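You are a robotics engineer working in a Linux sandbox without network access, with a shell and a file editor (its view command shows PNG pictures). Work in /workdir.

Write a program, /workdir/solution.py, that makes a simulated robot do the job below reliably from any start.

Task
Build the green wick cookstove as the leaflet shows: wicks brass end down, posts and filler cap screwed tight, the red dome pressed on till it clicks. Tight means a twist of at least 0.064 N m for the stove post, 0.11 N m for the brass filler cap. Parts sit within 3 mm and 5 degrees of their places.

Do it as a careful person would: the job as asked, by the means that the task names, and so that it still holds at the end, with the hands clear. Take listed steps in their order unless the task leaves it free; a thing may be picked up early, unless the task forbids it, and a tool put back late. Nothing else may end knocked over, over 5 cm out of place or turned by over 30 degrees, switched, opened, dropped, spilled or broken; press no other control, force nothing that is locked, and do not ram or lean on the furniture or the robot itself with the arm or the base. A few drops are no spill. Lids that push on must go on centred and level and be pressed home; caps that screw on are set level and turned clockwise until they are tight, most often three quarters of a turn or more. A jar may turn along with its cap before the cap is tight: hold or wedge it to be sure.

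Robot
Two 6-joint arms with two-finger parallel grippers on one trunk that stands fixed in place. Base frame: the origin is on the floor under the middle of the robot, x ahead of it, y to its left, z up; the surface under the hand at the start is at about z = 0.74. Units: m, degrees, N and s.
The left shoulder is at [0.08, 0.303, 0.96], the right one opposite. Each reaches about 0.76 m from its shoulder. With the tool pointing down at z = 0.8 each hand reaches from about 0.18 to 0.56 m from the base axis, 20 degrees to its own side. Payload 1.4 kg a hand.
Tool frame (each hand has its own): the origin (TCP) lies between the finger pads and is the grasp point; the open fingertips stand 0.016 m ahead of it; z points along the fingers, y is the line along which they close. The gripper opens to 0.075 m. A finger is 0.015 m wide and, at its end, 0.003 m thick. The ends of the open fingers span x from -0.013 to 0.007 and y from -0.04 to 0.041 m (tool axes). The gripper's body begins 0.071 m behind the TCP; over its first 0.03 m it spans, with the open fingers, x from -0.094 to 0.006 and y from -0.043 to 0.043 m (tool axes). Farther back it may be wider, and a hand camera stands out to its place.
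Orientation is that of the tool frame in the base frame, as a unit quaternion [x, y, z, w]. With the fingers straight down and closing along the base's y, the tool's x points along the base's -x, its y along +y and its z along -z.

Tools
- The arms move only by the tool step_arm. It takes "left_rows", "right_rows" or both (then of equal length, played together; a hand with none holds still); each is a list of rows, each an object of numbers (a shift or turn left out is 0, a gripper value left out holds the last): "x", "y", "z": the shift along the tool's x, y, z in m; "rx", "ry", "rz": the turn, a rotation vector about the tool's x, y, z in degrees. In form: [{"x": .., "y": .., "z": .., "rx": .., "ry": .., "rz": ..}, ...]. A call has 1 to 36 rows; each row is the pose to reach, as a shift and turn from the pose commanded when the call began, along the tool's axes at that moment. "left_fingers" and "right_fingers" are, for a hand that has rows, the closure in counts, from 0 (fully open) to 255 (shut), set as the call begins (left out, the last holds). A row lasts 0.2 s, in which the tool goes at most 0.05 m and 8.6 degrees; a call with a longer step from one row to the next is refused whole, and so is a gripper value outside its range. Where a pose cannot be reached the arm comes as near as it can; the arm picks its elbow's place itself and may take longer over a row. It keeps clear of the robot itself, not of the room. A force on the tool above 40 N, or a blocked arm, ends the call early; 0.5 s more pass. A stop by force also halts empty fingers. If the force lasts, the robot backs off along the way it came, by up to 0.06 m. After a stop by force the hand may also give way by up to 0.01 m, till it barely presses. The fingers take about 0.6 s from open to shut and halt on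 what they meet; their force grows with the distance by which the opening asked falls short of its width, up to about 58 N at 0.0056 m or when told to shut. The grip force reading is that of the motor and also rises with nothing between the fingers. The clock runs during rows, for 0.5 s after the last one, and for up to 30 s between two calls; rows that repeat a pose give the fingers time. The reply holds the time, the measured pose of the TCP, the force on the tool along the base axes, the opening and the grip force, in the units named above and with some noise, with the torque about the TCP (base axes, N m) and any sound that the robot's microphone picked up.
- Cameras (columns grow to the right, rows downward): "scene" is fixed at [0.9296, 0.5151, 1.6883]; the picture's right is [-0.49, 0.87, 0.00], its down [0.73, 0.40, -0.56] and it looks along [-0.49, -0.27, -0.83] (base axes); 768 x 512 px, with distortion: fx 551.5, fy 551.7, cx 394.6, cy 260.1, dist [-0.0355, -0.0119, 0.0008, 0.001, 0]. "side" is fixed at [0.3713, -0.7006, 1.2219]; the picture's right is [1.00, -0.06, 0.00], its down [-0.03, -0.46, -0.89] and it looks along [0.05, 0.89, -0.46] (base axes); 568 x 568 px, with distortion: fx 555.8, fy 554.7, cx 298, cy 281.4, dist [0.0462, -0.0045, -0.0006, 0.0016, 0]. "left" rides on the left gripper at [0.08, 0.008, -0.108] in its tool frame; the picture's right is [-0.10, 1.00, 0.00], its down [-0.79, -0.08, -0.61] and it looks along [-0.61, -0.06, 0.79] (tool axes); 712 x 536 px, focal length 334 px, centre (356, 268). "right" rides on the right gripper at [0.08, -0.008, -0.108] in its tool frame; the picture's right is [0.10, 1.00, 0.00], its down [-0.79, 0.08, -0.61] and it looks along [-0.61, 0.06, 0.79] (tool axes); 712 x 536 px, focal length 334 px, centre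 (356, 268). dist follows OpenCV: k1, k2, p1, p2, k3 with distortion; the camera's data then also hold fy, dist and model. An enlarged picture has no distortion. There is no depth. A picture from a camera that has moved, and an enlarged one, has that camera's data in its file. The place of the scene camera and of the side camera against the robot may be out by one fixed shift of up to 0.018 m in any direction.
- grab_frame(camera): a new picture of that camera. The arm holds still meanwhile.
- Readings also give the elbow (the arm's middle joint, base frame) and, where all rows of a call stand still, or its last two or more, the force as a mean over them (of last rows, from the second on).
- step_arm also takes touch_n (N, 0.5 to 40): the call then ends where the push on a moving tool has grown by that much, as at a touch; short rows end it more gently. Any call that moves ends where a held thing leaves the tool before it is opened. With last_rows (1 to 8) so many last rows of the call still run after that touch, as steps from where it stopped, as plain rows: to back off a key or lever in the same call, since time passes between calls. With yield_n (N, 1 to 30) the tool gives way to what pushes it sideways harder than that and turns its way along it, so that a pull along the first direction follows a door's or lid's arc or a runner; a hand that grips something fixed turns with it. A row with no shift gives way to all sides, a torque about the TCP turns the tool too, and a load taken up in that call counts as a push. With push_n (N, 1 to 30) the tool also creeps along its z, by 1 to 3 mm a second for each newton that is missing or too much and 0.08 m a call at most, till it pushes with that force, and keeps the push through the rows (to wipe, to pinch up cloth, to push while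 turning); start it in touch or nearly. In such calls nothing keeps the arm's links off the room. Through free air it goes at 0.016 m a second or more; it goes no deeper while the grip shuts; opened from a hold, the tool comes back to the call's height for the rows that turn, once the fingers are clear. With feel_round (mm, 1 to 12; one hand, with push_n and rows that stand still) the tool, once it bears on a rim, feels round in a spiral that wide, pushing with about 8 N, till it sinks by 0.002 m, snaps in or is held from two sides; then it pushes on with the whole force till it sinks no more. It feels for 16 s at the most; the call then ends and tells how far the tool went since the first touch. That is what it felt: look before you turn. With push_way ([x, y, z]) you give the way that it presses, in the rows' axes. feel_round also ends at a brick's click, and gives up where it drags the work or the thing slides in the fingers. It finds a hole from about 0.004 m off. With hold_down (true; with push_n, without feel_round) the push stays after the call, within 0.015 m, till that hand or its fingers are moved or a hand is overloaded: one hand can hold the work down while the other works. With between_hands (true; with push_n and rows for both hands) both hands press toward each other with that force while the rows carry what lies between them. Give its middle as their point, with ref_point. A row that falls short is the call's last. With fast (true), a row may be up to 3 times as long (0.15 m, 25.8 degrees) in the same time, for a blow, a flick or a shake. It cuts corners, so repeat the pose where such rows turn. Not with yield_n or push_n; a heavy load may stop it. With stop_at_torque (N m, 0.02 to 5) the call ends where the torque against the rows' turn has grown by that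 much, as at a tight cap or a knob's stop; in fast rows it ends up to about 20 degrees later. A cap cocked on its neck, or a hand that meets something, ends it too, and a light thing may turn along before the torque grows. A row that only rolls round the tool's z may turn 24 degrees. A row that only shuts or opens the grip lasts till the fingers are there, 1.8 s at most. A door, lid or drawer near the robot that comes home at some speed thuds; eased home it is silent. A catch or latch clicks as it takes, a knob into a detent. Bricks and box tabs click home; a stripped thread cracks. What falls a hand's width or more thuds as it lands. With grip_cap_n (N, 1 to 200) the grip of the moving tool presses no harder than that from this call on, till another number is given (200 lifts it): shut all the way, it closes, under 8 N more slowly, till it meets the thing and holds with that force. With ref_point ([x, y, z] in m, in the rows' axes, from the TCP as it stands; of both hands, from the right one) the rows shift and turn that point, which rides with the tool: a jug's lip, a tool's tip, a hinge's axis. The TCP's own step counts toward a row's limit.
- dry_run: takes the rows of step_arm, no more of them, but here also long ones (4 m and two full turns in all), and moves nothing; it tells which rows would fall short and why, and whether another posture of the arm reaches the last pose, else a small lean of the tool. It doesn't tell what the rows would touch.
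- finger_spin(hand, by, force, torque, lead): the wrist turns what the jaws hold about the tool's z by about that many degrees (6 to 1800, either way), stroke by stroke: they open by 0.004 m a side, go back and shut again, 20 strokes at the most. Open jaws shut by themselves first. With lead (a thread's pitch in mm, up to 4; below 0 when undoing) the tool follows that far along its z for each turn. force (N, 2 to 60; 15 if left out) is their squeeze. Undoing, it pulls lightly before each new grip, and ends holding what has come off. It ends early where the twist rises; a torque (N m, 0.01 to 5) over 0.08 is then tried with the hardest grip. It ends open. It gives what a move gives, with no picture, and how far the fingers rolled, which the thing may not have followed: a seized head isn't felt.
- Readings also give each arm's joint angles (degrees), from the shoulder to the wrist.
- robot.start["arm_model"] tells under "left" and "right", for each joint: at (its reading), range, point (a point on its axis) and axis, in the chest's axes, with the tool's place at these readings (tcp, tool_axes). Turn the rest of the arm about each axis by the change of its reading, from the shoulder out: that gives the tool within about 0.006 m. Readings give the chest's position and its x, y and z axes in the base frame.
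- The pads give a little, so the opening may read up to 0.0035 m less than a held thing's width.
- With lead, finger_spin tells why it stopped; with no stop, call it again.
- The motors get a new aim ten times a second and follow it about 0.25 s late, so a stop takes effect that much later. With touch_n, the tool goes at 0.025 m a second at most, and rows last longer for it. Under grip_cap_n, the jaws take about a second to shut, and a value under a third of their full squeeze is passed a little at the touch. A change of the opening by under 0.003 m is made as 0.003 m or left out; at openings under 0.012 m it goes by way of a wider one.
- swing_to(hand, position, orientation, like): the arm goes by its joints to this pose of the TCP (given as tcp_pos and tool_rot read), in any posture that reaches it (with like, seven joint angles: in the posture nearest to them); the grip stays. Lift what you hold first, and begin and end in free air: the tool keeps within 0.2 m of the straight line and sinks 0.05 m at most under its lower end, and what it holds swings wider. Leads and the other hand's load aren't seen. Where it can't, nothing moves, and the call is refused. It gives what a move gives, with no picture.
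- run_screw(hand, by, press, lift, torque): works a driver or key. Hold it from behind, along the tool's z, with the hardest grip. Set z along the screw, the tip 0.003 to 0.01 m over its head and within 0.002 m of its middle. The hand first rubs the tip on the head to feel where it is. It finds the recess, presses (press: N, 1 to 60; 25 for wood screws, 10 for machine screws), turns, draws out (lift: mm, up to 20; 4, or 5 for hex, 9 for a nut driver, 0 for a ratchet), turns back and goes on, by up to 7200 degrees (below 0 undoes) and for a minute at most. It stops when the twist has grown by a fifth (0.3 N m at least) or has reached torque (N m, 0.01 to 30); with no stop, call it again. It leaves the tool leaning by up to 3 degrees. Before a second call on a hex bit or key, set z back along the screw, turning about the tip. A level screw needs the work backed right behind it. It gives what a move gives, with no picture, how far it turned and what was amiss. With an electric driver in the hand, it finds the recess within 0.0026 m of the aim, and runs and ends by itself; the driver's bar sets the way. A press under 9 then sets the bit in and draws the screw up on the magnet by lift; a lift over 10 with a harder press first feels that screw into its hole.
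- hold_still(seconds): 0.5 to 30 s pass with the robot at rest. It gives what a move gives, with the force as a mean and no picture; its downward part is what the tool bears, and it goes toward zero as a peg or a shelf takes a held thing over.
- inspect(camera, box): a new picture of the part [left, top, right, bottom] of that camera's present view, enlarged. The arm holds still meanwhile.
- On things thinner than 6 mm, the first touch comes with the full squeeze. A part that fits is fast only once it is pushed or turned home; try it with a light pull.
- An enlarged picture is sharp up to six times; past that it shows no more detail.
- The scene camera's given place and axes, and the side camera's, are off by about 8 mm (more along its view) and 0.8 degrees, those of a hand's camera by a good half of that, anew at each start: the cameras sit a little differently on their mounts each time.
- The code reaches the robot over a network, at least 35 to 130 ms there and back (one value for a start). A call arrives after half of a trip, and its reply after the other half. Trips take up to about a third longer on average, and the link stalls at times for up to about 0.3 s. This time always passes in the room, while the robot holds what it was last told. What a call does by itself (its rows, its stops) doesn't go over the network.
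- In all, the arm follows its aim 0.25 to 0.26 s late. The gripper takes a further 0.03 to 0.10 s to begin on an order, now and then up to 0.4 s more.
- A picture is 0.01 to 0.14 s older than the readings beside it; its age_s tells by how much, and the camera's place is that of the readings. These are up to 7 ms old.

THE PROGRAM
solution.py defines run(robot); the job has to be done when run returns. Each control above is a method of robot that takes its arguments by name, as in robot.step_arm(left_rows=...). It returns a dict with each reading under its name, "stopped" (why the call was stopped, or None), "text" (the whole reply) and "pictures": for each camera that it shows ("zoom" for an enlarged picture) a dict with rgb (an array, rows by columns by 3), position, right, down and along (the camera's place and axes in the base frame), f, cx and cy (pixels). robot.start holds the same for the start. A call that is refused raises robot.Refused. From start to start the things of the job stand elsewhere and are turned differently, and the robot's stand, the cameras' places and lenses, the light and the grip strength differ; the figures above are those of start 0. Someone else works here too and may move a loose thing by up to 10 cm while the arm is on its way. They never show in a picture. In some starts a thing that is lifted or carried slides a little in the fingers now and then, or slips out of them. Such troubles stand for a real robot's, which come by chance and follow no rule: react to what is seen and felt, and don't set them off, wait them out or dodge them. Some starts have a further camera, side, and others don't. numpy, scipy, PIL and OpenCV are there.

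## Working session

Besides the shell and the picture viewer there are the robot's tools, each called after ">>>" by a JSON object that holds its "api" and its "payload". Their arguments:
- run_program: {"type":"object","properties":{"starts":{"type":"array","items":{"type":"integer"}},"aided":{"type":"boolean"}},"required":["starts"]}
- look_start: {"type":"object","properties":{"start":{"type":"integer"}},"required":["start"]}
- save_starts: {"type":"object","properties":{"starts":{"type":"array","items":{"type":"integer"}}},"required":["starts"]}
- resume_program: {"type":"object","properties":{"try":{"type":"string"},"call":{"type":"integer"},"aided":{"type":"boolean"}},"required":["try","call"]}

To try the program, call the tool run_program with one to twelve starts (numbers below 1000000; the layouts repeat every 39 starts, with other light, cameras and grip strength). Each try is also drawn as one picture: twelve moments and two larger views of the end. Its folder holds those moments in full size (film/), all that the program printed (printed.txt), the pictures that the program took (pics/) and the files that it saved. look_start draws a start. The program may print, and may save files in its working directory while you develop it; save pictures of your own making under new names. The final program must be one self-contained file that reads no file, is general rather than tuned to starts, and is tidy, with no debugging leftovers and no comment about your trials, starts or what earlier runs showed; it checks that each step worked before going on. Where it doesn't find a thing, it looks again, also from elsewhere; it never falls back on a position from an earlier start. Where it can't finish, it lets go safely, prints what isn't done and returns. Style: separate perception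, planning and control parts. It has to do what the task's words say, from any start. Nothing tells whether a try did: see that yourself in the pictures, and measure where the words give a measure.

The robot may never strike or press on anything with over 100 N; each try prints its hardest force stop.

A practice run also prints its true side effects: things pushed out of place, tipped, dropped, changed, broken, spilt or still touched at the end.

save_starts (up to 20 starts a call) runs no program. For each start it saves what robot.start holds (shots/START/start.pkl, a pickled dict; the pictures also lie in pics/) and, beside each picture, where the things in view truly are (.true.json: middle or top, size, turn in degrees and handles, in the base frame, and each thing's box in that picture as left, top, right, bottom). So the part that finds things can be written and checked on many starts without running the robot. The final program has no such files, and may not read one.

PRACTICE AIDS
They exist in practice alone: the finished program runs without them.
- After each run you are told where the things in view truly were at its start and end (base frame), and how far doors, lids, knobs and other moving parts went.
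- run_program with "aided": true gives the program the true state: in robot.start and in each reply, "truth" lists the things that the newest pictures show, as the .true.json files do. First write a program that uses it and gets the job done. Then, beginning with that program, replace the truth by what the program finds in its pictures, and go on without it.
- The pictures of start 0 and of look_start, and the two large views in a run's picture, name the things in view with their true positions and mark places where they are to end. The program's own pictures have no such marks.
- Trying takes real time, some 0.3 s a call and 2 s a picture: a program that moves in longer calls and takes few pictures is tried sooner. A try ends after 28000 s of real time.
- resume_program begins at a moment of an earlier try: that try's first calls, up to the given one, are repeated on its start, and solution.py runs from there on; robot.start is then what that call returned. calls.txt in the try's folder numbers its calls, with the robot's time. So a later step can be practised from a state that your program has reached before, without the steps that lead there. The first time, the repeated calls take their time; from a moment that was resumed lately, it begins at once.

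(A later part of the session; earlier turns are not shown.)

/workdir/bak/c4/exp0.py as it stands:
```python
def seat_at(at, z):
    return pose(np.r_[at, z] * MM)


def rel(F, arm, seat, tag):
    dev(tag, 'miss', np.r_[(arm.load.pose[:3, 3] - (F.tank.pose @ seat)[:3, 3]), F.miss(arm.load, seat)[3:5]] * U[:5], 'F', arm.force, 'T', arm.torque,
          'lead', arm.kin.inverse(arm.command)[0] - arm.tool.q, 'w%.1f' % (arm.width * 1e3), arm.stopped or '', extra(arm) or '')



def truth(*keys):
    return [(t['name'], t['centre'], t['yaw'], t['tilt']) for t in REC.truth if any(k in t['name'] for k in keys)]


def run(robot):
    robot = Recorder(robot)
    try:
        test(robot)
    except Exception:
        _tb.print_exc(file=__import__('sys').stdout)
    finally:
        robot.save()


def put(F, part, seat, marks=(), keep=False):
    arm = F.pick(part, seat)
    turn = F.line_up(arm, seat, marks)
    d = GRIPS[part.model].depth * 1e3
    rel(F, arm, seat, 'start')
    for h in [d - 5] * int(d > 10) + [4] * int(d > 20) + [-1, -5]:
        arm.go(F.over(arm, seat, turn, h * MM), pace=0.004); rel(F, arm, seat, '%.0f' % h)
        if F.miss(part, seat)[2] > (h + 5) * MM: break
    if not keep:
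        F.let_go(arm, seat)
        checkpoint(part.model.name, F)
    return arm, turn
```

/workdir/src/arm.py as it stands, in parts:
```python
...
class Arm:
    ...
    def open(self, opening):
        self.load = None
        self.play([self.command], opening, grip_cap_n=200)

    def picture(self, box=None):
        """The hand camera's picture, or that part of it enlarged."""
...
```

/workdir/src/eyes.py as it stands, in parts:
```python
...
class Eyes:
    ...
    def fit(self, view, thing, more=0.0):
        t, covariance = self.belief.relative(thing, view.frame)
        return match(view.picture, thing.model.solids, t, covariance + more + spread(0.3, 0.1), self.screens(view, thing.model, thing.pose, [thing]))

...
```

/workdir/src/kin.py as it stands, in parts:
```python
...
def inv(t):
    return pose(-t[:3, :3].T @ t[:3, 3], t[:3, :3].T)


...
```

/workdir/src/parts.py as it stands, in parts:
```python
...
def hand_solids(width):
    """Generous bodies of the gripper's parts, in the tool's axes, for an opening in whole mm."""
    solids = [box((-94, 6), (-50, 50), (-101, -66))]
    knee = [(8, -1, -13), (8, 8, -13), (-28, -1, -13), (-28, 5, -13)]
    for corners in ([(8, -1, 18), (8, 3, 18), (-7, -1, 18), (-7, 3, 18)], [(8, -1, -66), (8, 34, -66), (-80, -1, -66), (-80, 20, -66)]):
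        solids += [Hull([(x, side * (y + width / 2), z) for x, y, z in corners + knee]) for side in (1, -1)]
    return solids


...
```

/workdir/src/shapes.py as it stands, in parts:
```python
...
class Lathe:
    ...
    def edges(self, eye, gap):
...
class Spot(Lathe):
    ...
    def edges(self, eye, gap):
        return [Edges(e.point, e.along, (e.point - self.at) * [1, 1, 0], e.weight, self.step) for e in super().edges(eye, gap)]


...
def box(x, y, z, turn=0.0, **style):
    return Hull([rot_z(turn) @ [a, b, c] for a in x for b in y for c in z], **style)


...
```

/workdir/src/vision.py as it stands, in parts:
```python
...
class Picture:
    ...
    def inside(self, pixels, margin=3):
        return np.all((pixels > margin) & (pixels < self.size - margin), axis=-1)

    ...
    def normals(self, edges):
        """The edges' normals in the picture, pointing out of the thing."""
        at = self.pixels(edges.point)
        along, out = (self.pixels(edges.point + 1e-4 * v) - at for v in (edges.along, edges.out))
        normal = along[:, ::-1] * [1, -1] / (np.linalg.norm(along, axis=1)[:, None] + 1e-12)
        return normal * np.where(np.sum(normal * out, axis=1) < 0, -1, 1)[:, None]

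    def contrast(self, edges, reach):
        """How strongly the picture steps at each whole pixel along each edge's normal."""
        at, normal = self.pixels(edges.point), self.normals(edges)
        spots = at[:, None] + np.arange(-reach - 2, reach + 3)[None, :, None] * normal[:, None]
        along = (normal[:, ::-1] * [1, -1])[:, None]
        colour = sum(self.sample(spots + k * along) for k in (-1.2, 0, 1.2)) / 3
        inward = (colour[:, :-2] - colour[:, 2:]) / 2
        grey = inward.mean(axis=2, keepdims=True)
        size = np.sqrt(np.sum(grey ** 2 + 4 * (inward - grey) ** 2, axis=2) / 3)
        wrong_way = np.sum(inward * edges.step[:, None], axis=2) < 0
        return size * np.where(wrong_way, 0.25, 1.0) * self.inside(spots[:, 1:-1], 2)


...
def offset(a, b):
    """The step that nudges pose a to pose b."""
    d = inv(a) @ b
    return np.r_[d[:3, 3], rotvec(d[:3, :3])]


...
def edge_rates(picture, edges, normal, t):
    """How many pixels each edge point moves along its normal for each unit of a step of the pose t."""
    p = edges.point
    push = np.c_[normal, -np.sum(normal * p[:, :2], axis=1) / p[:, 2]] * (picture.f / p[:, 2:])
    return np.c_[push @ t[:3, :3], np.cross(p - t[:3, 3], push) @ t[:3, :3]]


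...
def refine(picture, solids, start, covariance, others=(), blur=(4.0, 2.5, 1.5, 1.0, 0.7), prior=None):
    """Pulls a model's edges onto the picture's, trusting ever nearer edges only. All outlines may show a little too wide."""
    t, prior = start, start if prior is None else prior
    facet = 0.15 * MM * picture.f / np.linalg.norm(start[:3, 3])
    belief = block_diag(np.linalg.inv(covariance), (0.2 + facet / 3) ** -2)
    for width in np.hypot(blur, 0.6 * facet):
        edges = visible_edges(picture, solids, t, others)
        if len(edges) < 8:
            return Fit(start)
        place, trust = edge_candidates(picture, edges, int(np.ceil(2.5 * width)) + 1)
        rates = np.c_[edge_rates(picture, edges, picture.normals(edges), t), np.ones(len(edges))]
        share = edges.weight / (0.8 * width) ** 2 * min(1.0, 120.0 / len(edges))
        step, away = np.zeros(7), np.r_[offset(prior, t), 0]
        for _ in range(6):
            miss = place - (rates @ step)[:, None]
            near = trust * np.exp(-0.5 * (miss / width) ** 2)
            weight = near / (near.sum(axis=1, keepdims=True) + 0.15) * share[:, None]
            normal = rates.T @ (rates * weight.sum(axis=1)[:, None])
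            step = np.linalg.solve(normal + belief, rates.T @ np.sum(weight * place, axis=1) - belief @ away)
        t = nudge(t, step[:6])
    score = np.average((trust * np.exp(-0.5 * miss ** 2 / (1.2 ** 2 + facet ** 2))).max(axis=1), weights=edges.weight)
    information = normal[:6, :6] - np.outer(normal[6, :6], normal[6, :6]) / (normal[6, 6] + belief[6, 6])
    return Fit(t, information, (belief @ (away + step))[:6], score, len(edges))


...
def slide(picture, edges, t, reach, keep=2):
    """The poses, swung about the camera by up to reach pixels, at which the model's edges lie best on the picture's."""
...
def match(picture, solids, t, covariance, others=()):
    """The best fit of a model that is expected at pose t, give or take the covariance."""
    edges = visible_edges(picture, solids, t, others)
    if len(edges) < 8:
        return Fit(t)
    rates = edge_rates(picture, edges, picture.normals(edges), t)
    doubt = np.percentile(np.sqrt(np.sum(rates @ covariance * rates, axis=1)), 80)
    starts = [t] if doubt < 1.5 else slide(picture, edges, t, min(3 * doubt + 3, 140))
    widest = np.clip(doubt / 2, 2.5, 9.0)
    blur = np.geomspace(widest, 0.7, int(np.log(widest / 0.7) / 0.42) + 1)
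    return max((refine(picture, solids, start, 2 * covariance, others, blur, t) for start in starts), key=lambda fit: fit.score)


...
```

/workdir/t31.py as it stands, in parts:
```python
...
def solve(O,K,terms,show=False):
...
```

```bash
cd /workdir && cat src/fitter.py src/devrec.py src/exp0.py build.py
```

```text
from work import *


class Unseen(Trouble):
    """A thing does not show where it should be."""

    def __init__(self, thing):
        super().__init__(f'the {thing.model.name} is not where it should be')
        self.thing = thing


class Fitter:
    """Picks parts up, brings them to their seats and fastens them."""
    TRIES = 6

    def __init__(self, cell):
        self.cell, self.eyes, self.belief = cell, cell.eyes, cell.belief

    def holder(self, part):
        return next((arm for arm in self.cell.arms if arm.load is part), None)

    def choose(self, part, seat):
        """The arm and the hold that serve best from where the part stands to the seat."""
        stations = [(part.pose, part.seat.rise if part.seat else 0.03), (seat.pose, seat.rise)]
        (cost, poses), arm = min(((self.cell.reach(arm, [part]).carry(GRIPS[part.model], stations), arm) for arm in self.cell.arms),
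                                 key=lambda option: option[0][0])
        if cost == np.inf:
            raise Trouble(f'no arm can take the {part.model.name} to its place')
        debug('PLAN', part.model.name, arm.side, round(cost, 2), [(round(np.degrees(np.arccos(-t[2, 2]))), round(bearing(t[:3, 1]) - 90)) for t in poses])
        return arm, inv(part.pose) @ poses[0]

    def close_in(self, arm, part, hold):
        """Brings the open fingers round the part, which is measured on the way."""
        opening, above = GRIPS[part.model].opening, part.model.height - hold[2, 3] + 0.019
        base, expected = part.parent or part, part.pose
        things = [part] if base is part else [base, part]
        hover = lambda height: arm.mover().column(part.pose @ hold, (part.pose @ hold)[2, 3] + height)
        self.cell.travel(arm, hover(above + 0.035), max(opening, 0.05))
        self.belief.loosen(base, leeway(base))
        fits = self.eyes.look([arm], things, widely=[base])
        if not fits[base].good and (fits[base].count > 40 or not fits[part].good):
            raise Unseen(base)
        if np.linalg.norm((part.pose - expected)[:3, 3]) > 0.015:
            raise Trouble(f'the {part.model.name} has moved')
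        aim = hover(above)
        arm.creep(arm.pose, aim, 0.012, opening=opening, rest=1)
        if not self.eyes.look([arm], [part])[part].good:
            raise Unseen(base if fits[part].good else part)
        target = part.pose @ hold
        for goal in (hover(above - 0.003), blend(hover(above), target, 0.5), target):
            arm.creep(aim, goal, 0.008)
            aim = goal
            if arm.pose[2, 3] > goal[2, 3] + 0.006:
                raise Trouble(f'the fingers do not get round the {part.model.name}')
        arm.settle(target, within=0.8 * MM, tries=4)
        debug('arm', 'at grip', arm, target)

    def pick(self, part, seat):
        """Takes the part out of where it stands, in a way that suits the seat. Returns the arm."""
        arm, hold = self.choose(part, seat)
        self.close_in(arm, part, hold)
        arm.shut(GRIPS[part.model].force)
        debug('arm', 'gripped', arm, part.pose @ hold)
        if not arm.holds(part):
            raise Trouble(f'the fingers missed the {part.model.name}')
        self.belief.attach(part, arm.tool)
        arm.load = part
        arm.lift(part.seat.rise if part.seat else 0.03, 0.008)
        self.belief.loosen(part, leeway(part))
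        self.eyes.look([arm], [part], widely=[part])
        debug('held', offset(inv(hold), part.local) * U)
        return arm

    def over(self, arm, seat, turn, height):
        """The tool's pose that has its load that high over the seat."""
        return raised(turned(seat.pose, turn) @ inv(arm.load.local), height)

    def sight(self, arm, part, seat, near):
        """Measures the part, what its seat is on and the parts next to it. Returns those that were seen."""
        mouth = apply(seat.pose, seat.depth * UP)
        beside = {SPREADER: INNER, RING: POST}.get(part.model)
        base = [] if seat.parent is None else [seat.parent]
        things = base + [part] + [o for o in self.cell.things(beside) if o.parent is seat.parent]
        points = np.concatenate([outline(part), cube(mouth, 0.04)] + [outline(o) for o in base if not near])
        fits = self.eyes.look(self.cell.onlookers(arm, mouth + 0.02 * UP), things, points, [part] + base)
        return [thing for thing in things if fits[thing].good]

    def line_up(self, arm, seat):
        """Brings the load high over the seat. Returns its turn against the seat."""
        part, expected = arm.load, seat.pose
        cost, t = self.cell.reach(arm, [part]).at(seat.pose, inv(part.local), GRIPS[part.model], seat.rise)
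        if cost == np.inf:
            raise Trouble(f'the {part.model.name} cannot be put down as it is held')
        turn = seat.turn(t @ part.local)
        self.cell.travel(arm, arm.mover().column(raised(t, seat.rise), t[2, 3] + max(seat.rise, 0.06)))
        for thing in filter(None, (part, seat.parent)):
            self.belief.loosen(thing, leeway(thing))
        seen = self.sight(arm, part, seat, near=False)
        for thing in filter(None, (seat.parent, part)):
            if thing not in seen:
                raise Unseen(thing)
        if np.linalg.norm((seat.pose - expected)[:3, 3]) > 0.015:
            raise Trouble(f'the {seat.parent.model.name} has moved')
        return turn

    def lower(self, arm, seat, turn, drop, wiggle=0.0):
        """Lowers the load by drop and steers it toward the seat's axis, twisting it to and fro by wiggle."""
        height = seat.miss(arm.load.pose)[1]
        turns = [turn + wiggle, turn - wiggle, turn] if wiggle else [turn]
        arm.descend(drop, *(self.over(arm, seat, t, height) for t in turns), pace=0.004 if height < seat.depth + 0.008 else 0.012)
        debug('rel', 'drop %.1f' % (drop * 1e3), arm, seat)

    def sink(self, arm, seat, turn):
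        """Feels the load into the seat, in small steps at its mouth. Tells whether it came to rest there."""
        part, free, stalls, waits = arm.load, arm.force[2], 0, 0
        for _ in range(30):
            aside, height, _ = seat.miss(part.pose)
            push = arm.force[2] - free
            if height < seat.rest + (2.2 if push > 2.5 else -0.8) * MM:
                return True
            if push > 2.5:
                stalls += 1
                if stalls > 5:
                    break
                if stalls % 3 == 1:
                    self.belief.loosen(part, leeway(part) / 9)
                    self.sight(arm, part, seat, near=True)
                self.lower(arm, seat, turn, min(0.3, 4 - push) * MM, min(12.0, np.degrees(2 * MM / part.model.radius)))
            elif height < seat.depth - 2.5 * MM:
                self.lower(arm, seat, turn, np.clip(height - seat.rest + MM, 1.5 * MM, 0.016))
            else:
                astray = aside > seat.play + 0.6 * MM and 0 < height - seat.depth < 3 * MM and waits < 2
                waits += astray
                self.lower(arm, seat, turn, (0.5 if astray else 2.4) * MM)
        return False

    def insert(self, arm, seat, turn):
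        """Brings the load from over the seat to rest in it."""
        part, near = arm.load, seat.depth + 0.007
        for _ in range(3):
            for height in np.r_[np.arange(near + 0.005, seat.miss(part.pose)[1] - 0.004, 0.03)[::-1], near]:
                self.lower(arm, seat, turn, max(MM, seat.miss(part.pose)[1] - height))
            self.belief.loosen(part, leeway(part) / 9)
            if part not in self.sight(arm, part, seat, near=True):
                raise Unseen(part)
            if self.sink(arm, seat, turn):
                return
            arm.lift(near + 0.012 - seat.miss(part.pose)[1], 0.005)
            for thing in filter(None, (part, seat.parent)):
                self.belief.loosen(thing, leeway(thing))
            self.sight(arm, part, seat, near=False)
        raise Trouble(f'the {part.model.name} does not go into its place')

    def press(self, arm, seat, turn):
        """Pushes the load straight down, ever harder, till it clicks."""
        t, foot, clicked = self.over(arm, seat, turn, 0), seat.pose[:3, 3], False
        for force in (9, 15, 21, 27, 33):
            if not clicked:
                arm.follow([arm.loaded(t, foot, -force * UP)], pace=0.004, rest=2)
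                debug('rel', 'f%d' % force, arm, seat)
                clicked = any(sound in arm.text for sound in ('snap', 'click'))
        arm.go(t, pace=0.006)
        if not clicked:
            raise Trouble(f'the {arm.load.model.name} does not click')

    def withdraw(self, arm, part):
        """Opens the fingers and lifts them off the part."""
        arm.open(GRIPS[part.model].opening)
        arm.lift(part.pose[2, 3] + part.model.height + 0.035 - arm.pose[2, 3], 0.012)

    def check(self, arm, part, seat, height):
        """Makes sure that the part, which the hand has left, stands in the seat at that height."""
        if seat.parent is not None:
            self.belief.loosen(seat.parent, leeway(seat.parent) / 4)
        seen = part in self.sight(arm, part, seat, near=True)
        if not seen and self.cell.face(arm, apply(part.pose, part.model.middle), 0.25, veer=30):
            seen = part in self.sight(arm, part, seat, near=False)
        aside, above, tilt = seat.miss(part.pose)
        debug('SEATED', part.model.name, seen, np.array([aside * 1e3, (above - height) * 1e3, tilt]))
        if not seen:
            raise Unseen(part)
        if seat.parent is not None and (aside > 2.7 * MM or abs(above - height) > 2.2 * MM or tilt > 4):
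            raise Trouble(f'the {part.model.name} does not sit right')

    def place(self, arm, seat):
        """Puts the load into the seat and lets go of it."""
        part = arm.load
        turn = self.line_up(arm, seat)
        self.insert(arm, seat, turn)
        snaps = part.model is DOME and seat.parent is self.cell.tank
        if snaps:
            self.press(arm, seat, turn)
        height, play = 0 if snaps else seat.rest, seat.play / MM
        self.belief.reset(part, raised(turned(seat.local, seat.turn(part.pose)), height), seat.parent, spread([play, play, 1], [1, 1, 1]))
        part.seat = seat if seat.parent else None
        self.withdraw(arm, part)
        self.check(arm, part, seat, height)

    def recover(self, part, trouble):
        """Brings the hands and the belief into a state from which the part can be tried again."""
        debug('TROUBLE', trouble)
        for arm in self.cell.arms:
            if arm.load is part and not arm.holds(part):
                arm.load, trouble = None, Unseen(part)
                self.belief.attach(part, None)
            if arm.load is None and arm.width < GRIPS[part.model].opening - 0.004:
                arm.open(GRIPS[part.model].opening)
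            if arm.watching is None:
                arm.lift(0.05)
        if isinstance(trouble, Unseen) and not self.holder(trouble.thing):
            self.cell.find_again(trouble.thing)

    def persist(self, part, action):
        """Does something with the part, and tries again after a trouble."""
        for left in reversed(range(self.TRIES)):
            try:
                return action()
            except Trouble as trouble:
                if not left:
                    raise
                self.recover(part, trouble)

    def move(self, part, seat):
        self.persist(part, lambda: self.place(self.holder(part) or self.pick(part, seat), seat))

    def stroke(self, arm, part, at, start, end, force):
        """Takes a new grip and turns the part clockwise. Returns the turn that it got to and the twist that it felt there."""
        arm.settle(at(start), within=MM, tries=2)
        arm.shut(force)
        if not arm.holds(part):
            raise Trouble(f'the fingers missed the {part.model.name}')
        arc = lambda a, b: [arm.loaded(at(turn), part.pose[:3, 3], -1.5 * UP) for turn in np.linspace(a, b, int(abs(a - b) / 10) + 2)]
        arm.follow(arc(start, end), stop_at_torque=THREADS[part.model][0] + 0.04)
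        now = start + np.degrees(rotvec(arm.pose[:3, :3] @ at(start)[:3, :3].T)[2])
        debug('arm', 'turned %.0f' % (start - now), arm, at(now))
        twists = [] if arm.stopped else [arm.torque[2]]
        while now > end + 4 and len(twists) < 3:
            arm.follow(arc(now, now - 6)[1:], swing=3.5)
            now, twists = now - 6, twists + [arm.torque[2]]
        debug('twists', np.array(twists))
        return now, np.mean(twists or 0)

    def tighten(self, part, seat):
        """Screws a part that rests on its thread down till it is home and two strokes running find it tight."""
        grip, (tight, usual) = GRIPS[part.model], THREADS[part.model]
        (_, hold, start, end), arm = min(((self.cell.reach(arm, [part]).twist(part.pose, grip), arm) for arm in self.cell.arms),
                                         key=lambda option: option[0][0])
        debug('TWIST', part.model.name, arm.side, round(np.degrees(np.arccos(-hold[2, 2]))), hold[2, 3], start - end)
        if start - end < 25:
            raise Trouble(f'no arm can turn the {part.model.name}')
        spin, now, total, running = seat.turn(part.pose), (start + end) / 2, 0, 0
        at = lambda turn: raised(turned(seat.pose, spin + turn), seat.rest / 2) @ hold
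        self.cell.park(self.cell.partner(arm))
        self.close_in(arm, part, inv(part.pose) @ at(now))
        while running < 2:
            if total > 2 * usual:
                raise Trouble(f'the {part.model.name} does not get tight')
            begin = min(start, now + 50) if running else start
            arm.go(*map(at, np.linspace(now, begin, 12)))
            now, twist = self.stroke(arm, part, at, begin, max(end, begin - 50) if running else end, grip.force * max(1, total / usual - 0.2))
            arm.open(grip.opening)
            self.belief.loosen(seat.parent, leeway(seat.parent) / 16)
            self.belief.loosen(part, spread([0, 0, 0.5], 0))
            self.eyes.look([arm], [seat.parent, part])
            total, running = total + max(begin - now, 30), running + 1 if twist > tight + 0.025 else 0
            debug('screwed', round(total), np.array(seat.miss(part.pose)) * [1e3, 1e3, 1])
        arm.go(*map(at, np.linspace(now, (start + end) / 2, 8)))
        self.withdraw(arm, part)
        self.check(arm, part, seat, 0)

    def fit(self, part, seat):
        """Puts the part in its seat for good."""
        self.move(part, seat)
        if part.model in THREADS:
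            self.persist(part, lambda: self.tighten(part, seat))
import pickle as _pickle, time as _time, traceback as _tb
np.set_printoptions(precision=2, suppress=True, linewidth=220)
U = np.r_[[1e3] * 3, [57.3] * 3]
REC = None
T0 = _time.time()
_DEV = open('dev.txt', 'w')


def dev(*a):
    print(*a, file=_DEV, flush=True)


class Recorder:
    """Development only: logs every call."""
    def __init__(self, robot):
        global REC
        REC = self
        self._r = robot
        self.start = robot.start
        self.Refused = robot.Refused
        self.log = []
        self.n = 0
        self.truth = robot.start.get('truth', [])

    def __getattr__(self, name):
        if name.startswith('_'): raise AttributeError(name)
        f = getattr(self._r, name)
        def call(**kw):
            r = f(**kw)
            self.n += 1
            self.truth = r.get('truth', self.truth)
            self.log.append((name, kw, {k: v for k, v in r.items() if k != 'pictures'},
                             {c: {k: v for k, v in p.items() if k != 'rgb'} for c, p in r.get('pictures', {}).items()}))
            return r
        return call

    def note(self, tag, data):
        self.log.append(('note', tag, data, None))

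    def save(self):
        with open('log.pkl', 'wb') as f:
            _pickle.dump(self.log, f)


def extra(A):
    return [l for l in A.text.split('\n') if not l.startswith(('left_', 'right_', 'chest', 'clock', 'left joints', 'right joints'))]


def debug(tag, *a):
    n = '[%d %.0f %.0f]' % (REC.n, _time.process_time(), _time.time() - T0) if REC else ''
    if tag == 'observe':
        thing, view, fit = a
        t = inv(view.camera) @ thing.pose
        dev(n, 'obs', thing.model.name, 'f%.0f' % view.picture.f, 'score %.2f n%d' % (fit.score, fit.count), offset(t, fit.pose) * U)
        if REC: REC.note('observe', dict(n=REC.n, name=thing.model.name, expect=t, fit=fit.pose, score=fit.score, camera=view.camera, screens=[s[1] for s in view.screens]))
    elif tag == 'fingers':
        dev(n, 'fingers %.2f' % a[2].score, a[2].pose[:3, 3] * 1e3)
    elif tag == 'search':
        dev(n, 'search', a[0].name, ' | '.join('%.2f %.2f (%.0f %.0f)' % (o[0], r[1], *r[2][:2, 3] * 1e3) for o, r in zip(a[1], a[2])))
    elif tag == 'travel':
        if a[2] is None:
            dev(n, 'NO ROUTE', a[0].side, a[0].pose[:3, 3], a[1][:3, 3])
            if REC: checkpoint('noroute', (a[3], a[0], a[1]), 'nr_')
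    elif tag == 'arm':
        A, t = a[1], a[2] if len(a) > 2 else None
        dev(n, a[0], 'w%.1f' % (A.width * 1e3), 'F', A.force, 'T', A.torque, '' if t is None else np.r_[A.pose[:3, 3] - t[:3, 3], rotvec(A.pose[:3, :3] @ t[:3, :3].T)] * U, A.stopped or '', extra(A) or '')
    elif tag == 'rel':
        A, seat = a[1], a[2]; p = A.load.pose
        dev(n, a[0], 'miss', np.r_[p[:3, 3] - seat.pose[:3, 3], p[:2, 2]] * U[:5], 'F', A.force, 'w%.1f' % (A.width * 1e3), (A.stopped or '')[:60], extra(A) or '')
    elif tag == 'checkpoint':
        if REC: checkpoint(a[0], a[1])
    elif tag == 'truth':
        if REC and REC.truth: dev(n, 'truth', [(t['name'], t['centre'], t['yaw'], t['tilt']) for t in REC.truth if 'tank' in t['name'] or a[0].split()[-1] in t['name'] and t['centre'][2] > 0.79 and a[0] != 'wick'])
    else:
        dev(n, tag, *a)


def checkpoint(name, state, stem='ck_'):
    """Development only: saves the program's state, to resume from this call."""
    class P(_pickle.Pickler):
        def persistent_id(self, o):
            if o is REC: return 'robot'
            if isinstance(o, Model): return 'model:' + o.name
            if isinstance(o, Grip): return 'grip:' + next(m.name for m, g in GRIPS.items() if g is o)
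            if isinstance(o, type) and globals().get(o.__name__) is o and o.__module__ == Cell.__module__: return 'class:' + o.__name__
    with open(stem + '%d.pkl' % REC.n, 'wb') as f: P(f).dump((REC.n, state))
    dev('CHECKPOINT', name, REC.n)


def restore(path):
    models = {m.name: m for m in globals().values() if isinstance(m, Model)}
    class Un(_pickle.Unpickler):
        def persistent_load(self, k):
            return REC if k == 'robot' else models[k[6:]] if k[:6] == 'model:' else GRIPS[models[k[5:]]] if k[:5] == 'grip:' else globals()[k[6:]]
    n, state = Un(open(path, 'rb')).load()
    if REC: REC.n = n
    return state
def run(robot):
    robot = Recorder(robot)
    try:
        test(robot)
    except Exception:
        _tb.print_exc(file=__import__('sys').stdout)
    finally:
        robot.save()


def test(robot):
    Job(robot).run()
import sys,re,os
CORE=[n for n in 'head kin shapes parts vision belief finding room planning arm eyes work fitter job'.split() if os.path.exists(f'src/{n}.py')]
def build(extra=(),core=CORE):
    imports=[]; body=[]; head=''
    for n in list(core)+list(extra):
        s=open(f'src/{n}.py').read()
        if n=='head': head=s; continue
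        keep=[]
        for l in s.split('\n'):
            if re.match(r'from \w+ import \*',l): continue
            if re.match(r'(import |from \S+ import )',l):
                if l not in imports: imports.append(l)
                continue
            keep.append(l)
        body.append('\n'.join(keep).strip('\n'))
    imports.sort(key=lambda l:(l.startswith('from'),l))
    return head+'\n'.join(imports)+'\n\n\n'+'\n\n\n'.join(body)+'\n'
if __name__=='__main__':
    open('solution.py','w').write(build(sys.argv[1:])); os.system('python -m py_compile solution.py && wc -l solution.py')
```

```bash
cd /workdir && cat t27.py t28.py t22.py lg.py show.py; ls; ls runs* 2>/dev/null | head -50
```

```text
import sys; sys.path.insert(0,'/workdir/src')
import pickle,cv2
from PIL import Image
from room import *
import parts
M={m.name:m for m in vars(parts).values() if isinstance(m,Model)}
def layouts(): return pickle.load(open('/workdir/v/layouts.pkl','rb'))
def plot(l,tag,S=260,path=()):
    im=np.full((int(.8*S),int(1.4*S),3),255,np.uint8); px=lambda p:(int((.85-p[1])*S),int((.9-p[0])*S))
    for y in(.3,-.3):
        cv2.circle(im,px((.06,y)),int(.5*S),(220,220,220)); cv2.circle(im,px((.06,y)),int(.65*S),(255,220,220)); cv2.circle(im,px((.06,y)),4,(0,0,0))
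    def one(m,t,col):
        cv2.polylines(im,[cv2.convexHull(np.array([px(p) for p in apply(t,skin(m)[:,:3])]))],True,col)
        if m is TANK:
            for at,c in ((PEG,(255,0,0)),(NECK,(200,150,0))): cv2.circle(im,px(apply(t,np.r_[at,0]*MM)),2,c,-1)
    for t in path: one(TANK,t,(150,150,255))
    for n,t in l.items():
        m=M[n]; one(m,t,{'tank':(0,130,0),'red dome':(255,0,0),'filler cap':(200,150,0),'heat shield':(0,200,0),'wick block':(160,80,0),'post block':(0,0,200)}.get(n,(0,0,0)))
    cv2.putText(im,tag,(3,12),0,.4,(0,0,255)); im[-1]=0; im[:,-1]=0
    return im
def sheet(ims,w=5,f='/workdir/v/m.png'):
    ims=ims+[0*ims[0]+255]*(-len(ims)%w)
    Image.fromarray(np.vstack([np.hstack(ims[i:i+w]) for i in range(0,len(ims),w)])).save(f)
if __name__=='__main__':
    L=layouts(); sheet([plot(L[i],str(i)) for i in range(39)])
from t27 import *
from planning import *
L=layouts()
for i in range(39):
    l=L[i]; row=[]
    for m in (OUTER,SHIELD,INNER,SPREADER,RING,WICK_BLOCK,POST_BLOCK):
        if m.name not in l: row.append('   --    '); continue
        t=l[m.name]; d=[np.hypot(t[0,3]-.06,t[1,3]-y) for y in(.3,-.3)]
        s='%3.0f'%(min(d)*1e3)
        if m in GRIPS:
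            K=Kinematics('left' if d[0]<d[1] else 'right'); R=Reach(K,np.zeros(6),Room(bulks_at(M[n],p) for n,p in l.items() if n!=m.name))
            ok=[lean for lean in range(8,80,4) if any(R.at(t,h,GRIPS[m],0.03)[0]<np.inf for h in GRIPS[m].holds(lean))]
            s+=' %2d-%2d'%(ok[0],ok[-1]) if ok else ' XXXXX'
        row.append(s)
    t=l['tank']
    print('%2d'%i,' | '.join(row),'| tank %.0f %.0f yaw %.0f'%(t[0,3]*1e3,t[1,3]*1e3,bearing(t[:3,0])),' min x %.0f'%(1e3*min(apply(p,skin(M[n])[:,:3])[:,0].min() for n,p in l.items() if n not in('red dome','filler cap'))),flush=True)
# per joint lag data
import sys,pickle,numpy as np,importlib.util,os
os.chdir('/tmp')
spec=importlib.util.spec_from_file_location('solution','/workdir/solution.py'); S=importlib.util.module_from_spec(spec); sys.modules['solution']=S; spec.loader.exec_module(S)
from solution import *
import pickle as P
def load(path):
    class Un(P.Unpickler):
        def find_class(self,m,n):
            return getattr(S,n) if hasattr(S,n) and not m.startswith(('numpy','scipy','builtins')) else super().find_class(m,n)
        def persistent_load(self,k):
            models={m.name:m for m in vars(S).values() if isinstance(m,Model)}
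            return None if k=='robot' else models[k[6:]] if k[:6]=='model:' else GRIPS[models[k[5:]]] if k[:5]=='grip:' else getattr(S,k[6:])
    return Un(open(path,'rb')).load()[1]
if __name__=='__main__':
  D=[]
  for run,ck in (('015_start0','014_start0/ck_214'),('016_start0','015_start0/ck_297'),('017_start0','016_start0/ck_545'),('018_start0','017_start0/ck_579')):
    F=load('/workdir/runs/'+ck+'.pkl'); A={a.side:a for a in F.cell.arms}
    cmd={s:a.command for s,a in A.items()}; q={s:a.tool.q for s,a in A.items()}
    log=P.load(open('/workdir/runs/'+run+'/log.pkl','rb'))
    for name,kw,r,p in log:
        if name!='step_arm': continue
        s='left' if 'left_rows' in kw else 'right'; K=A[s].kin
        cs=[nudge(cmd[s],np.r_[[w['x'],w['y'],w['z']],np.radians([w['rx'],w['ry'],w['rz']])]) for w in kw[s+'_rows']]
        read=pose(r[s+'_tcp_pos'],K.forward(K.from_readings(r[s+'_joint angles']))[:3,:3]); qa=K.inverse(read)[0]
        qc=[K.inverse(c)[0] for c in [cmd[s]]+cs]
        D.append(dict(run=run,side=s,q0=q[s],q1=qa,qc=np.array(qc),F=np.array(r[s+'_wrist_force']),T=np.array(r[s+'_ft_torque']),w=r[s+'_grip_width'],raw=K.from_readings(r[s+'_joint angles']),t=r['clock']))
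        cmd[s]=cs[-1] if not r['stopped'] and 'out of reach' not in r['text'] else read; q[s]=qa
  P.dump(D,open('/workdir/v/lag.pkl','wb')); print(len(D))
  for d in D[-22:]:
    print(d['side'][0],len(d['qc'])-1,'dc',d['qc'][-1]-d['qc'][0],'dq',d['q1']-d['q0'],'lag',d['qc'][-1]-d['q1'])
import sys,pickle,numpy as np
np.set_printoptions(precision=3,suppress=True,linewidth=200)
log=pickle.load(open(sys.argv[1]+'/log.pkl','rb')); a,b=(int(sys.argv[2]),int(sys.argv[3])) if len(sys.argv)>3 else (0,1e9)
n=0
for name,kw,r,p in log:
    if name=='note': continue
    n+=1
    if a<=n<=b:
        s='left' if 'left_rows' in kw or kw.get('hand')=='left' else 'right'
        if p: print(n,name,kw); continue
        print(n,name,s,len(kw.get(s+'_rows',[])),{k:v for k,v in kw.items() if 'rows' not in k},r['clock'],r[s+'_tcp_pos'],r[s+'_grip_width'],r[s+'_grasp_force'],r[s+'_wrist_force'],r[s+'_ft_torque'],r['stopped'] or '',[l for l in r['text'].split('\n') if not l.startswith(('left_','right_','chest','clock','left joints','right joints'))] or '')
# show.py RUN n1 n2 ... : draws the fits of the pictures of the looks that ended at these calls
from dv import *
from parts import *
import parts
M={m.name:m for m in vars(parts).values() if isinstance(m,Model)}
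run=sys.argv[1]; log=pickle.load(open(run+'/log.pkl','rb')); files={}
for f in glob.glob(run+'/pics/*.json'):
    d=json.load(open(f)); files[(tuple(d['position']),tuple(d['along']),d['f'],d['cx'],d['age_s'])]=f.replace('.json','.png')
O=[]; last={}
for n,k,r,p in log:
    if p:
        d=list(p.values())[0]; last[k['camera']]=(d,files.get((tuple(d['position']),tuple(d['along']),d['f'],d['cx'],d['age_s'])))
    if n=='note' and k=='observe': O.append(dict(r,file=min(last.values(),key=lambda x:np.linalg.norm(x[0]['position']-r['camera'][:3,3]))[1]))
ims=[]
for n in sys.argv[2:]:
    A=[o for o in O if o['n']==int(n)]
    for f in sorted({o['file'] for o in A}):
        L=[o for o in A if o['file']==f]; p=Picture(loadpic(f))
        ims.append(draw(p,[visible_edges(p,M[o['name']].solids,o['fit'],[(M[u['name']].solids,u['fit']) for u in L if u is not o],gap=5) for o in L],1))
        print(n,f,[(o['name'],round(float(o['score']),2)) for o in L])
w=min(2,len(ims)); ims+=[0*ims[0]]*(-len(ims)%w)
Image.fromarray(np.vstack([np.hstack(ims[i:i+w]) for i in range(0,len(ims),w)])).save('v/m.png')
__pycache__
bak
build.py
dev.txt
dv.py
fit1.py
lg.py
mont.py
pics
prof.py
runs
shapefit.py
shots
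show.py
solution.py
src
start0
t1.py
t10.py
t11.py
t12.py
t13.py
t14.py
t15.py
t16.py
t17.py
t18.py
t19.py
t2.py
t20.py
t21.py
t22.py
t23.py
t24.py
t25.py
t26.py
t27.py
t28.py
t29.py
t3.py
t30.py
t31.py
t32.py
t33.py
t34.py
t35.py
t36.py
t4.py
t5.py
t6.py
t7.py
t8.py
t9.py
v
003_start18
004_start0
005_start0
006_start14
006_start20
007_start0
008_start0
008_start31
009_start0
010_start0
011_start0
012_start0
013_start0
014_start0
015_start0
016_start0
017_start0
018_start0
019_start0
020_start0
021_start0
022_start0
023_start0
024_start1
024_start30
024_start33
024_start36
025_start30
025_start33
026_start30
026_start33
```

```bash
cd /workdir && cp -r src bak/src_$(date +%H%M) && python t27.py && python -c "
from PIL import Image; print(Image.open('v/m.png').size)"
```

```text
(1820, 1664)
```

View /workdir/v/m.png

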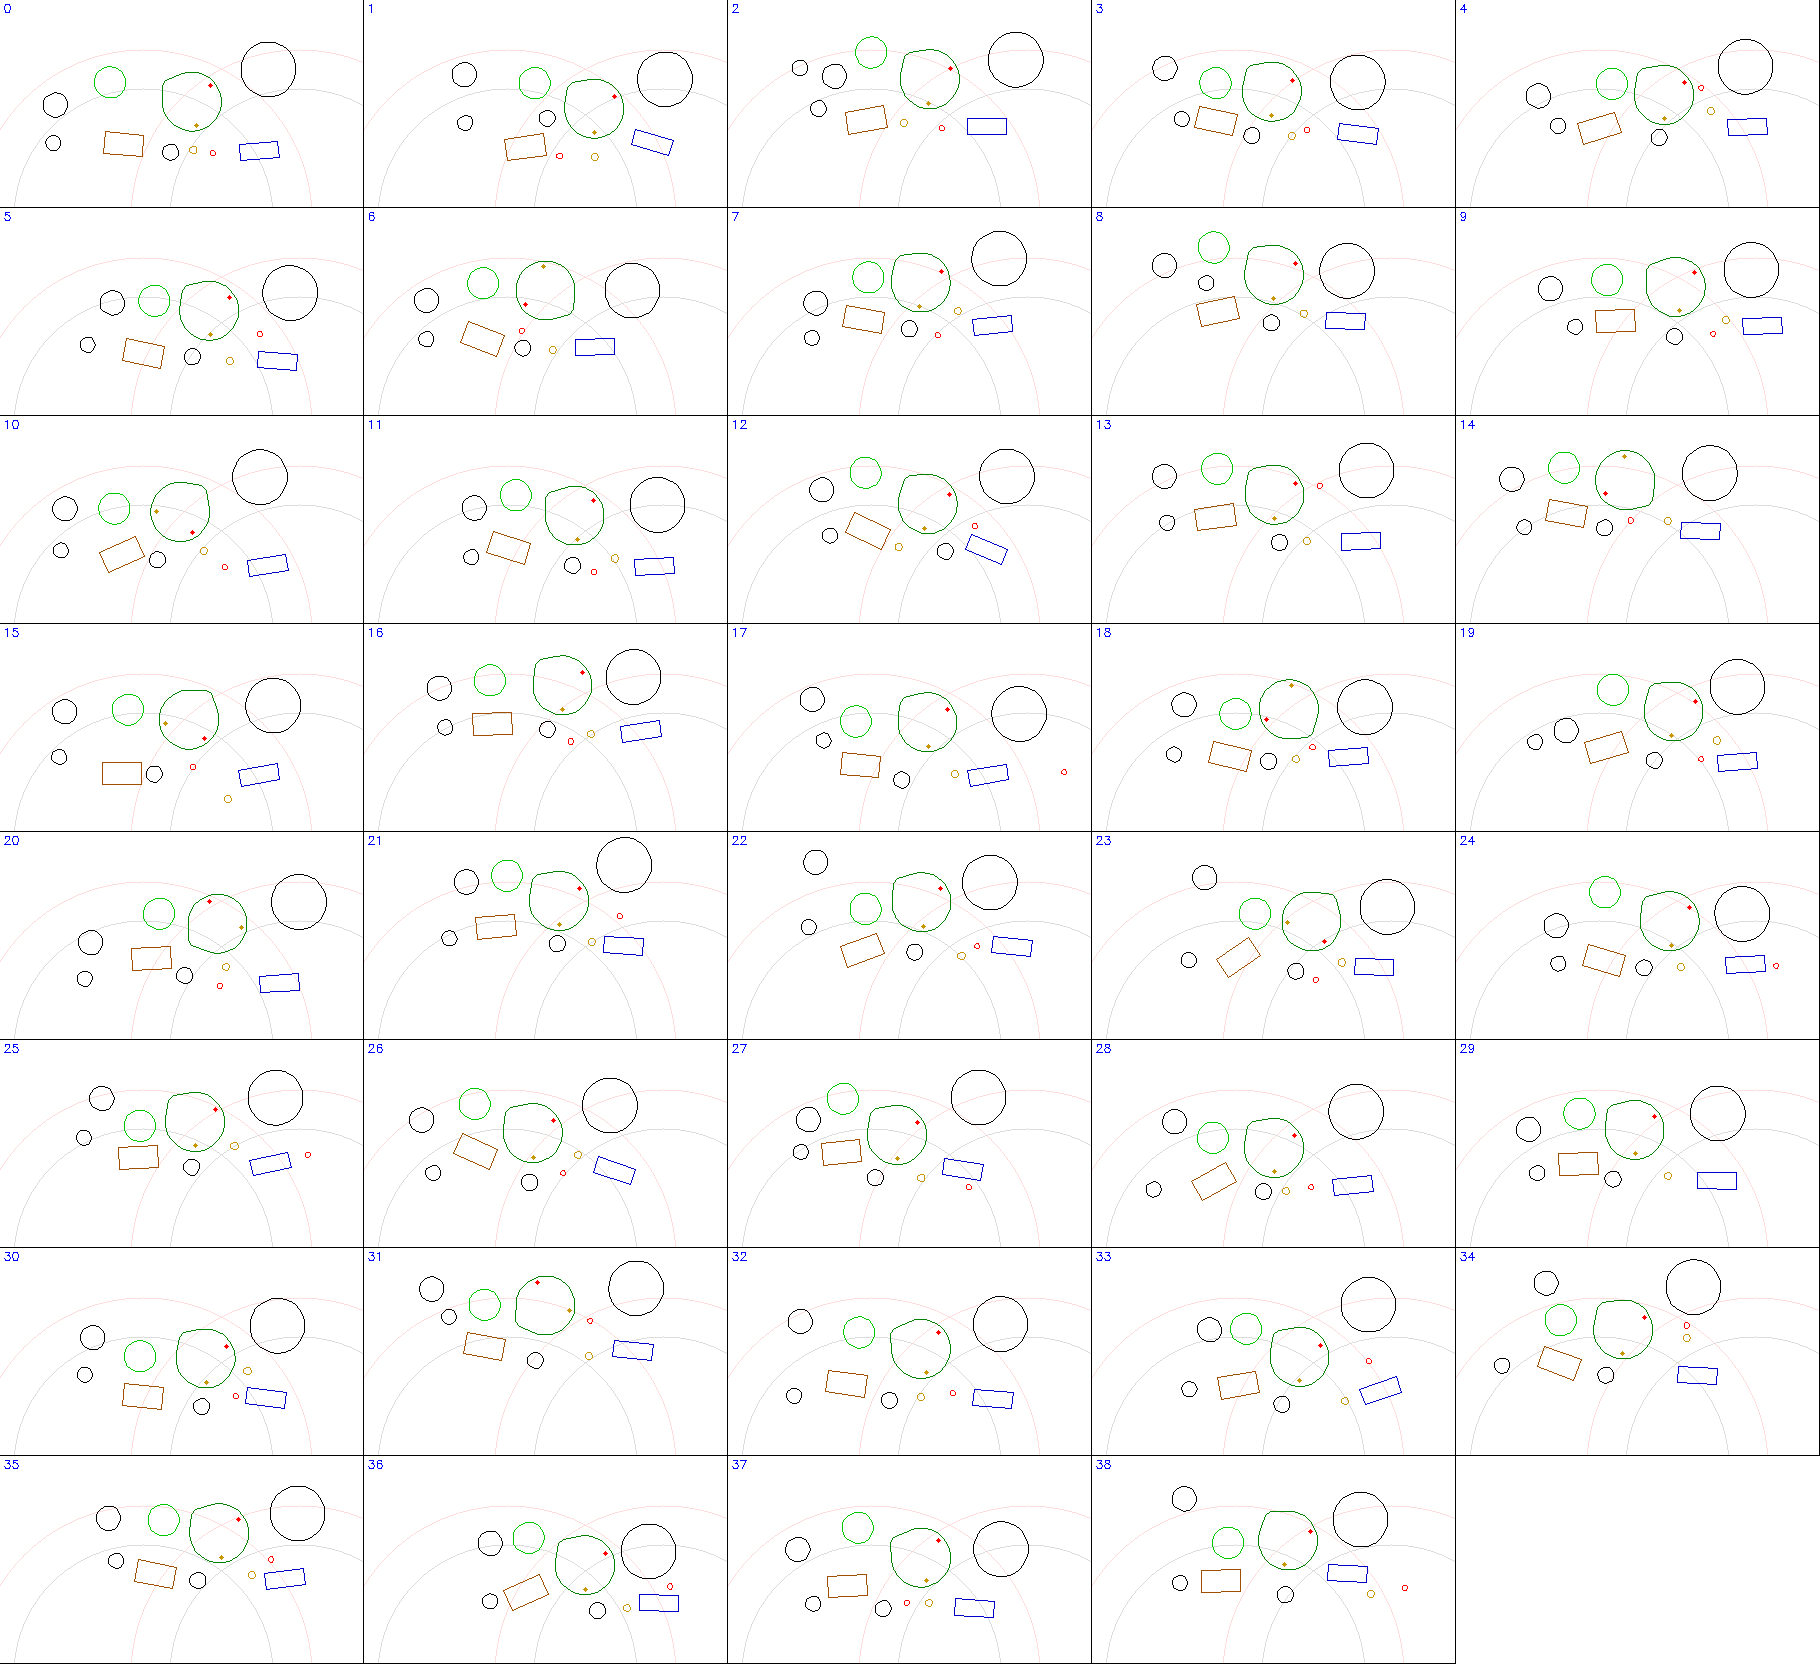

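```bash
cd /workdir && python - <<'E'
import re
def sub(f,a,b,n=1):
    s=open(f).read(); assert s.count(a)>=1,(f,a); open(f,'w').write(s.replace(a,b) if n==0 else s.replace(a,b,n))
# vision
sub('src/vision.py',"return size * np.where(wrong_way, 0.25, 1.0) * self.inside(spots[:, 1:-1], 2)","return np.where(wrong_way, 4 * size / (size + 12), size) * self.inside(spots[:, 1:-1], 2)")
sub('src/vision.py','''    """Pulls a model's edges onto the picture's, trusting ever nearer edges only. All outlines may show a little too wide."""''',
 '''    """Pulls a model's edges onto the picture's, trusting ever nearer edges only. The outline may show a little too wide,
    and more so at the top than at the foot or the other way round."""''')
sub('src/vision.py',"belief = block_diag(np.linalg.inv(covariance), (0.2 + facet / 3) ** -2)","belief = block_diag(np.linalg.inv(covariance), (0.2 + facet / 3) ** -2, 0.25 ** -2)")
sub('src/vision.py',"        rates = np.c_[edge_rates(picture, edges, picture.normals(edges), t), np.ones(len(edges))]\n",
"        height = edges.point @ t[:3, 2]\n        rates = np.c_[edge_rates(picture, edges, picture.normals(edges), t), np.ones(len(edges)), (height - height.mean()) / (height.std() + 0.01)]\n")
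sub('src/vision.py',"step, away = np.zeros(7), np.r_[offset(prior, t), 0]","step, away = np.zeros(8), np.r_[offset(prior, t), 0, 0]")
sub('src/vision.py',"information = normal[:6, :6] - np.outer(normal[6, :6], normal[6, :6]) / (normal[6, 6] + belief[6, 6])","information = normal[:6, :6] - normal[:6, 6:] @ np.linalg.solve((normal + belief)[6:, 6:], normal[6:, :6])")
sub('src/vision.py',"starts = [t] if doubt < 1.5 else slide(picture, edges, t, min(3 * doubt + 3, 140))","starts = [t] + (slide(picture, edges, t, min(3 * doubt + 3, 140)) if doubt > 1.5 else [])")
sub('src/vision.py',"    return max((refine(picture, solids, start, 2 * covariance, others, blur, t) for start in starts), key=lambda fit: fit.score)",
"    surprise = lambda fit: offset(t, fit.pose) @ np.linalg.solve(covariance, offset(t, fit.pose))\n    return max((refine(picture, solids, start, 2 * covariance, others, blur, t) for start in starts), key=lambda fit: fit.score - 0.004 * surprise(fit))")
sub('src/parts.py',"    solids = [box((-94, 6), (-50, 50), (-101, -66))]\n","    solids = [box((-94, 6), (-50, 50), (-101, -66))]\n")
E
cat t26.py dv.py | head -90
```

```text
from t22 import *
os.chdir('/workdir')
def walk(run):
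    log=P.load(open(run+'/log.pkl','rb')); n=0; last={}
    for name,kw,r,p in log:
        if name=='note':
            if kw=='observe': yield 'obs',r
            continue
        n+=1
        if name=='step_arm': last=r; yield 'step',(n,kw,r)
        else:
            s=kw['camera']; d=list(p.values())[0]; K=Kinematics(s); u,_,v=np.linalg.svd(np.array([d['right'],d['down'],d['along']]).T)
            t=pose(d['position'],u@v)@inv(K.camera_mount())
            yield 'pic',(n,s,t,K,last,d)
if __name__=='__main__':
  for run in sys.argv[1:]:
    for k,x in walk(run):
        if k=='step': mv=x
        if k=='pic':
            n,s,t,K,last,d=x
            q=K.from_readings(last[s+'_joint angles']); qi,sl=K.inverse(t)
            if n<75: print(n,s[0],'age',d['age_s'],'rows',len(mv[1].get(s+'_rows',[])),'q',qi.round(1),'slack %.0f'%(sl*1e3),'dq',(qi-q).round(2),'dp',((t[:3,3]-last[s+'_tcp_pos'])*1e3).round(1))
import sys; sys.path.insert(0,'/workdir/src')
import json,glob,pickle,cv2,numpy as np
from PIL import Image
from kin import *
np.set_printoptions(precision=4,suppress=True,linewidth=200)
def loadpic(f):
    d=json.load(open(f.replace('.png','.json'))); d['rgb']=np.array(Image.open(f).convert('RGB')); return d
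def campose(d):
    A=np.array([d['right'],d['down'],d['along']]).T; u,_,v=np.linalg.svd(A); return pose(d['position'],u@v)
def proj(d,T,P):
    c=apply(inv(T),P); return c[...,:2]/c[...,2:]*d['f']+[d['cx'],d['cy']]
def holes(rgb):
    g=rgb.astype(np.float32); v=g.max(2)
    brass=((g[...,0]-g[...,2])>0.5*g[...,0])&(g[...,0]>70)
    n,lab,st,ce=cv2.connectedComponentsWithStats((v<50).astype(np.uint8))
    out=[]
    for i in range(1,n):
        if 15<st[i,4]<3000:
            m=(lab==i).astype(np.uint8); ring=cv2.dilate(m,np.ones((5,5)))>cv2.dilate(m,np.ones((3,3)))
            if brass[ring].mean()>0.4: out.append((*ce[i],st[i,4]))
    return np.array(out)
def views(run):
    """(tag, side, q, picture) of each full hand picture of a survey"""
    log=pickle.load(open(run+'/log.pkl','rb')); out=[]
    files={}
    for f in glob.glob(run+'/pics/*.json'):
        d=json.load(open(f)); files[(tuple(d['position']),tuple(d['along']),d['f'],d['cx'],d['age_s'])]=f.replace('.json','.png')
    tag=None
    for name,kw,r,p in log:
        if name=='note':
            if kw=='view': tag=r
            continue
        if 'left_tcp_pos' in r: last=r
        for c,d in p.items():
            f=files.get((tuple(d['position']),tuple(d['along']),d['f'],d['cx'],d['age_s']))
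            out.append(dict(tag=tag,cam=kw.get('camera'),kind=c,r=last,file=f,d=d))
    return out
from vision import *
def draw(pic,items,scale=1,rgb=None):
    im=cv2.resize(pic.rgb if rgb is None else rgb,None,fx=scale,fy=scale,interpolation=cv2.INTER_CUBIC)
    cols=[(255,0,255),(0,255,255),(255,255,0),(255,0,0)]
    for k,e in enumerate(items):
        for u in pic.pixels(e.point)*scale:
            im[min(int(u[1]),im.shape[0]-1),min(int(u[0]),im.shape[1]-1)]=cols[k%4]
            if scale>1: cv2.circle(im,(int(u[0]),int(u[1])),1,cols[k%4],-1)
    return im
from mont import mont
def observed(run,name=None):
    """observe notes of a run, each with its picture file"""
    log=pickle.load(open(run+'/log.pkl','rb')); files={}; out=[]
    for f in glob.glob(run+'/pics/*.json'):
        d=json.load(open(f)); files[(tuple(d['position']),tuple(d['along']),d['f'],d['cx'],d['age_s'])]=f.replace('.json','.png')
    for n,k,r,p in log:
        if p:
            d=list(p.values())[0]; f=files.get((tuple(d['position']),tuple(d['along']),d['f'],d['cx'],d['age_s']))
        if n=='note' and k=='observe' and name in(None,r['name']): out.append(dict(r,file=f))
    return out
```

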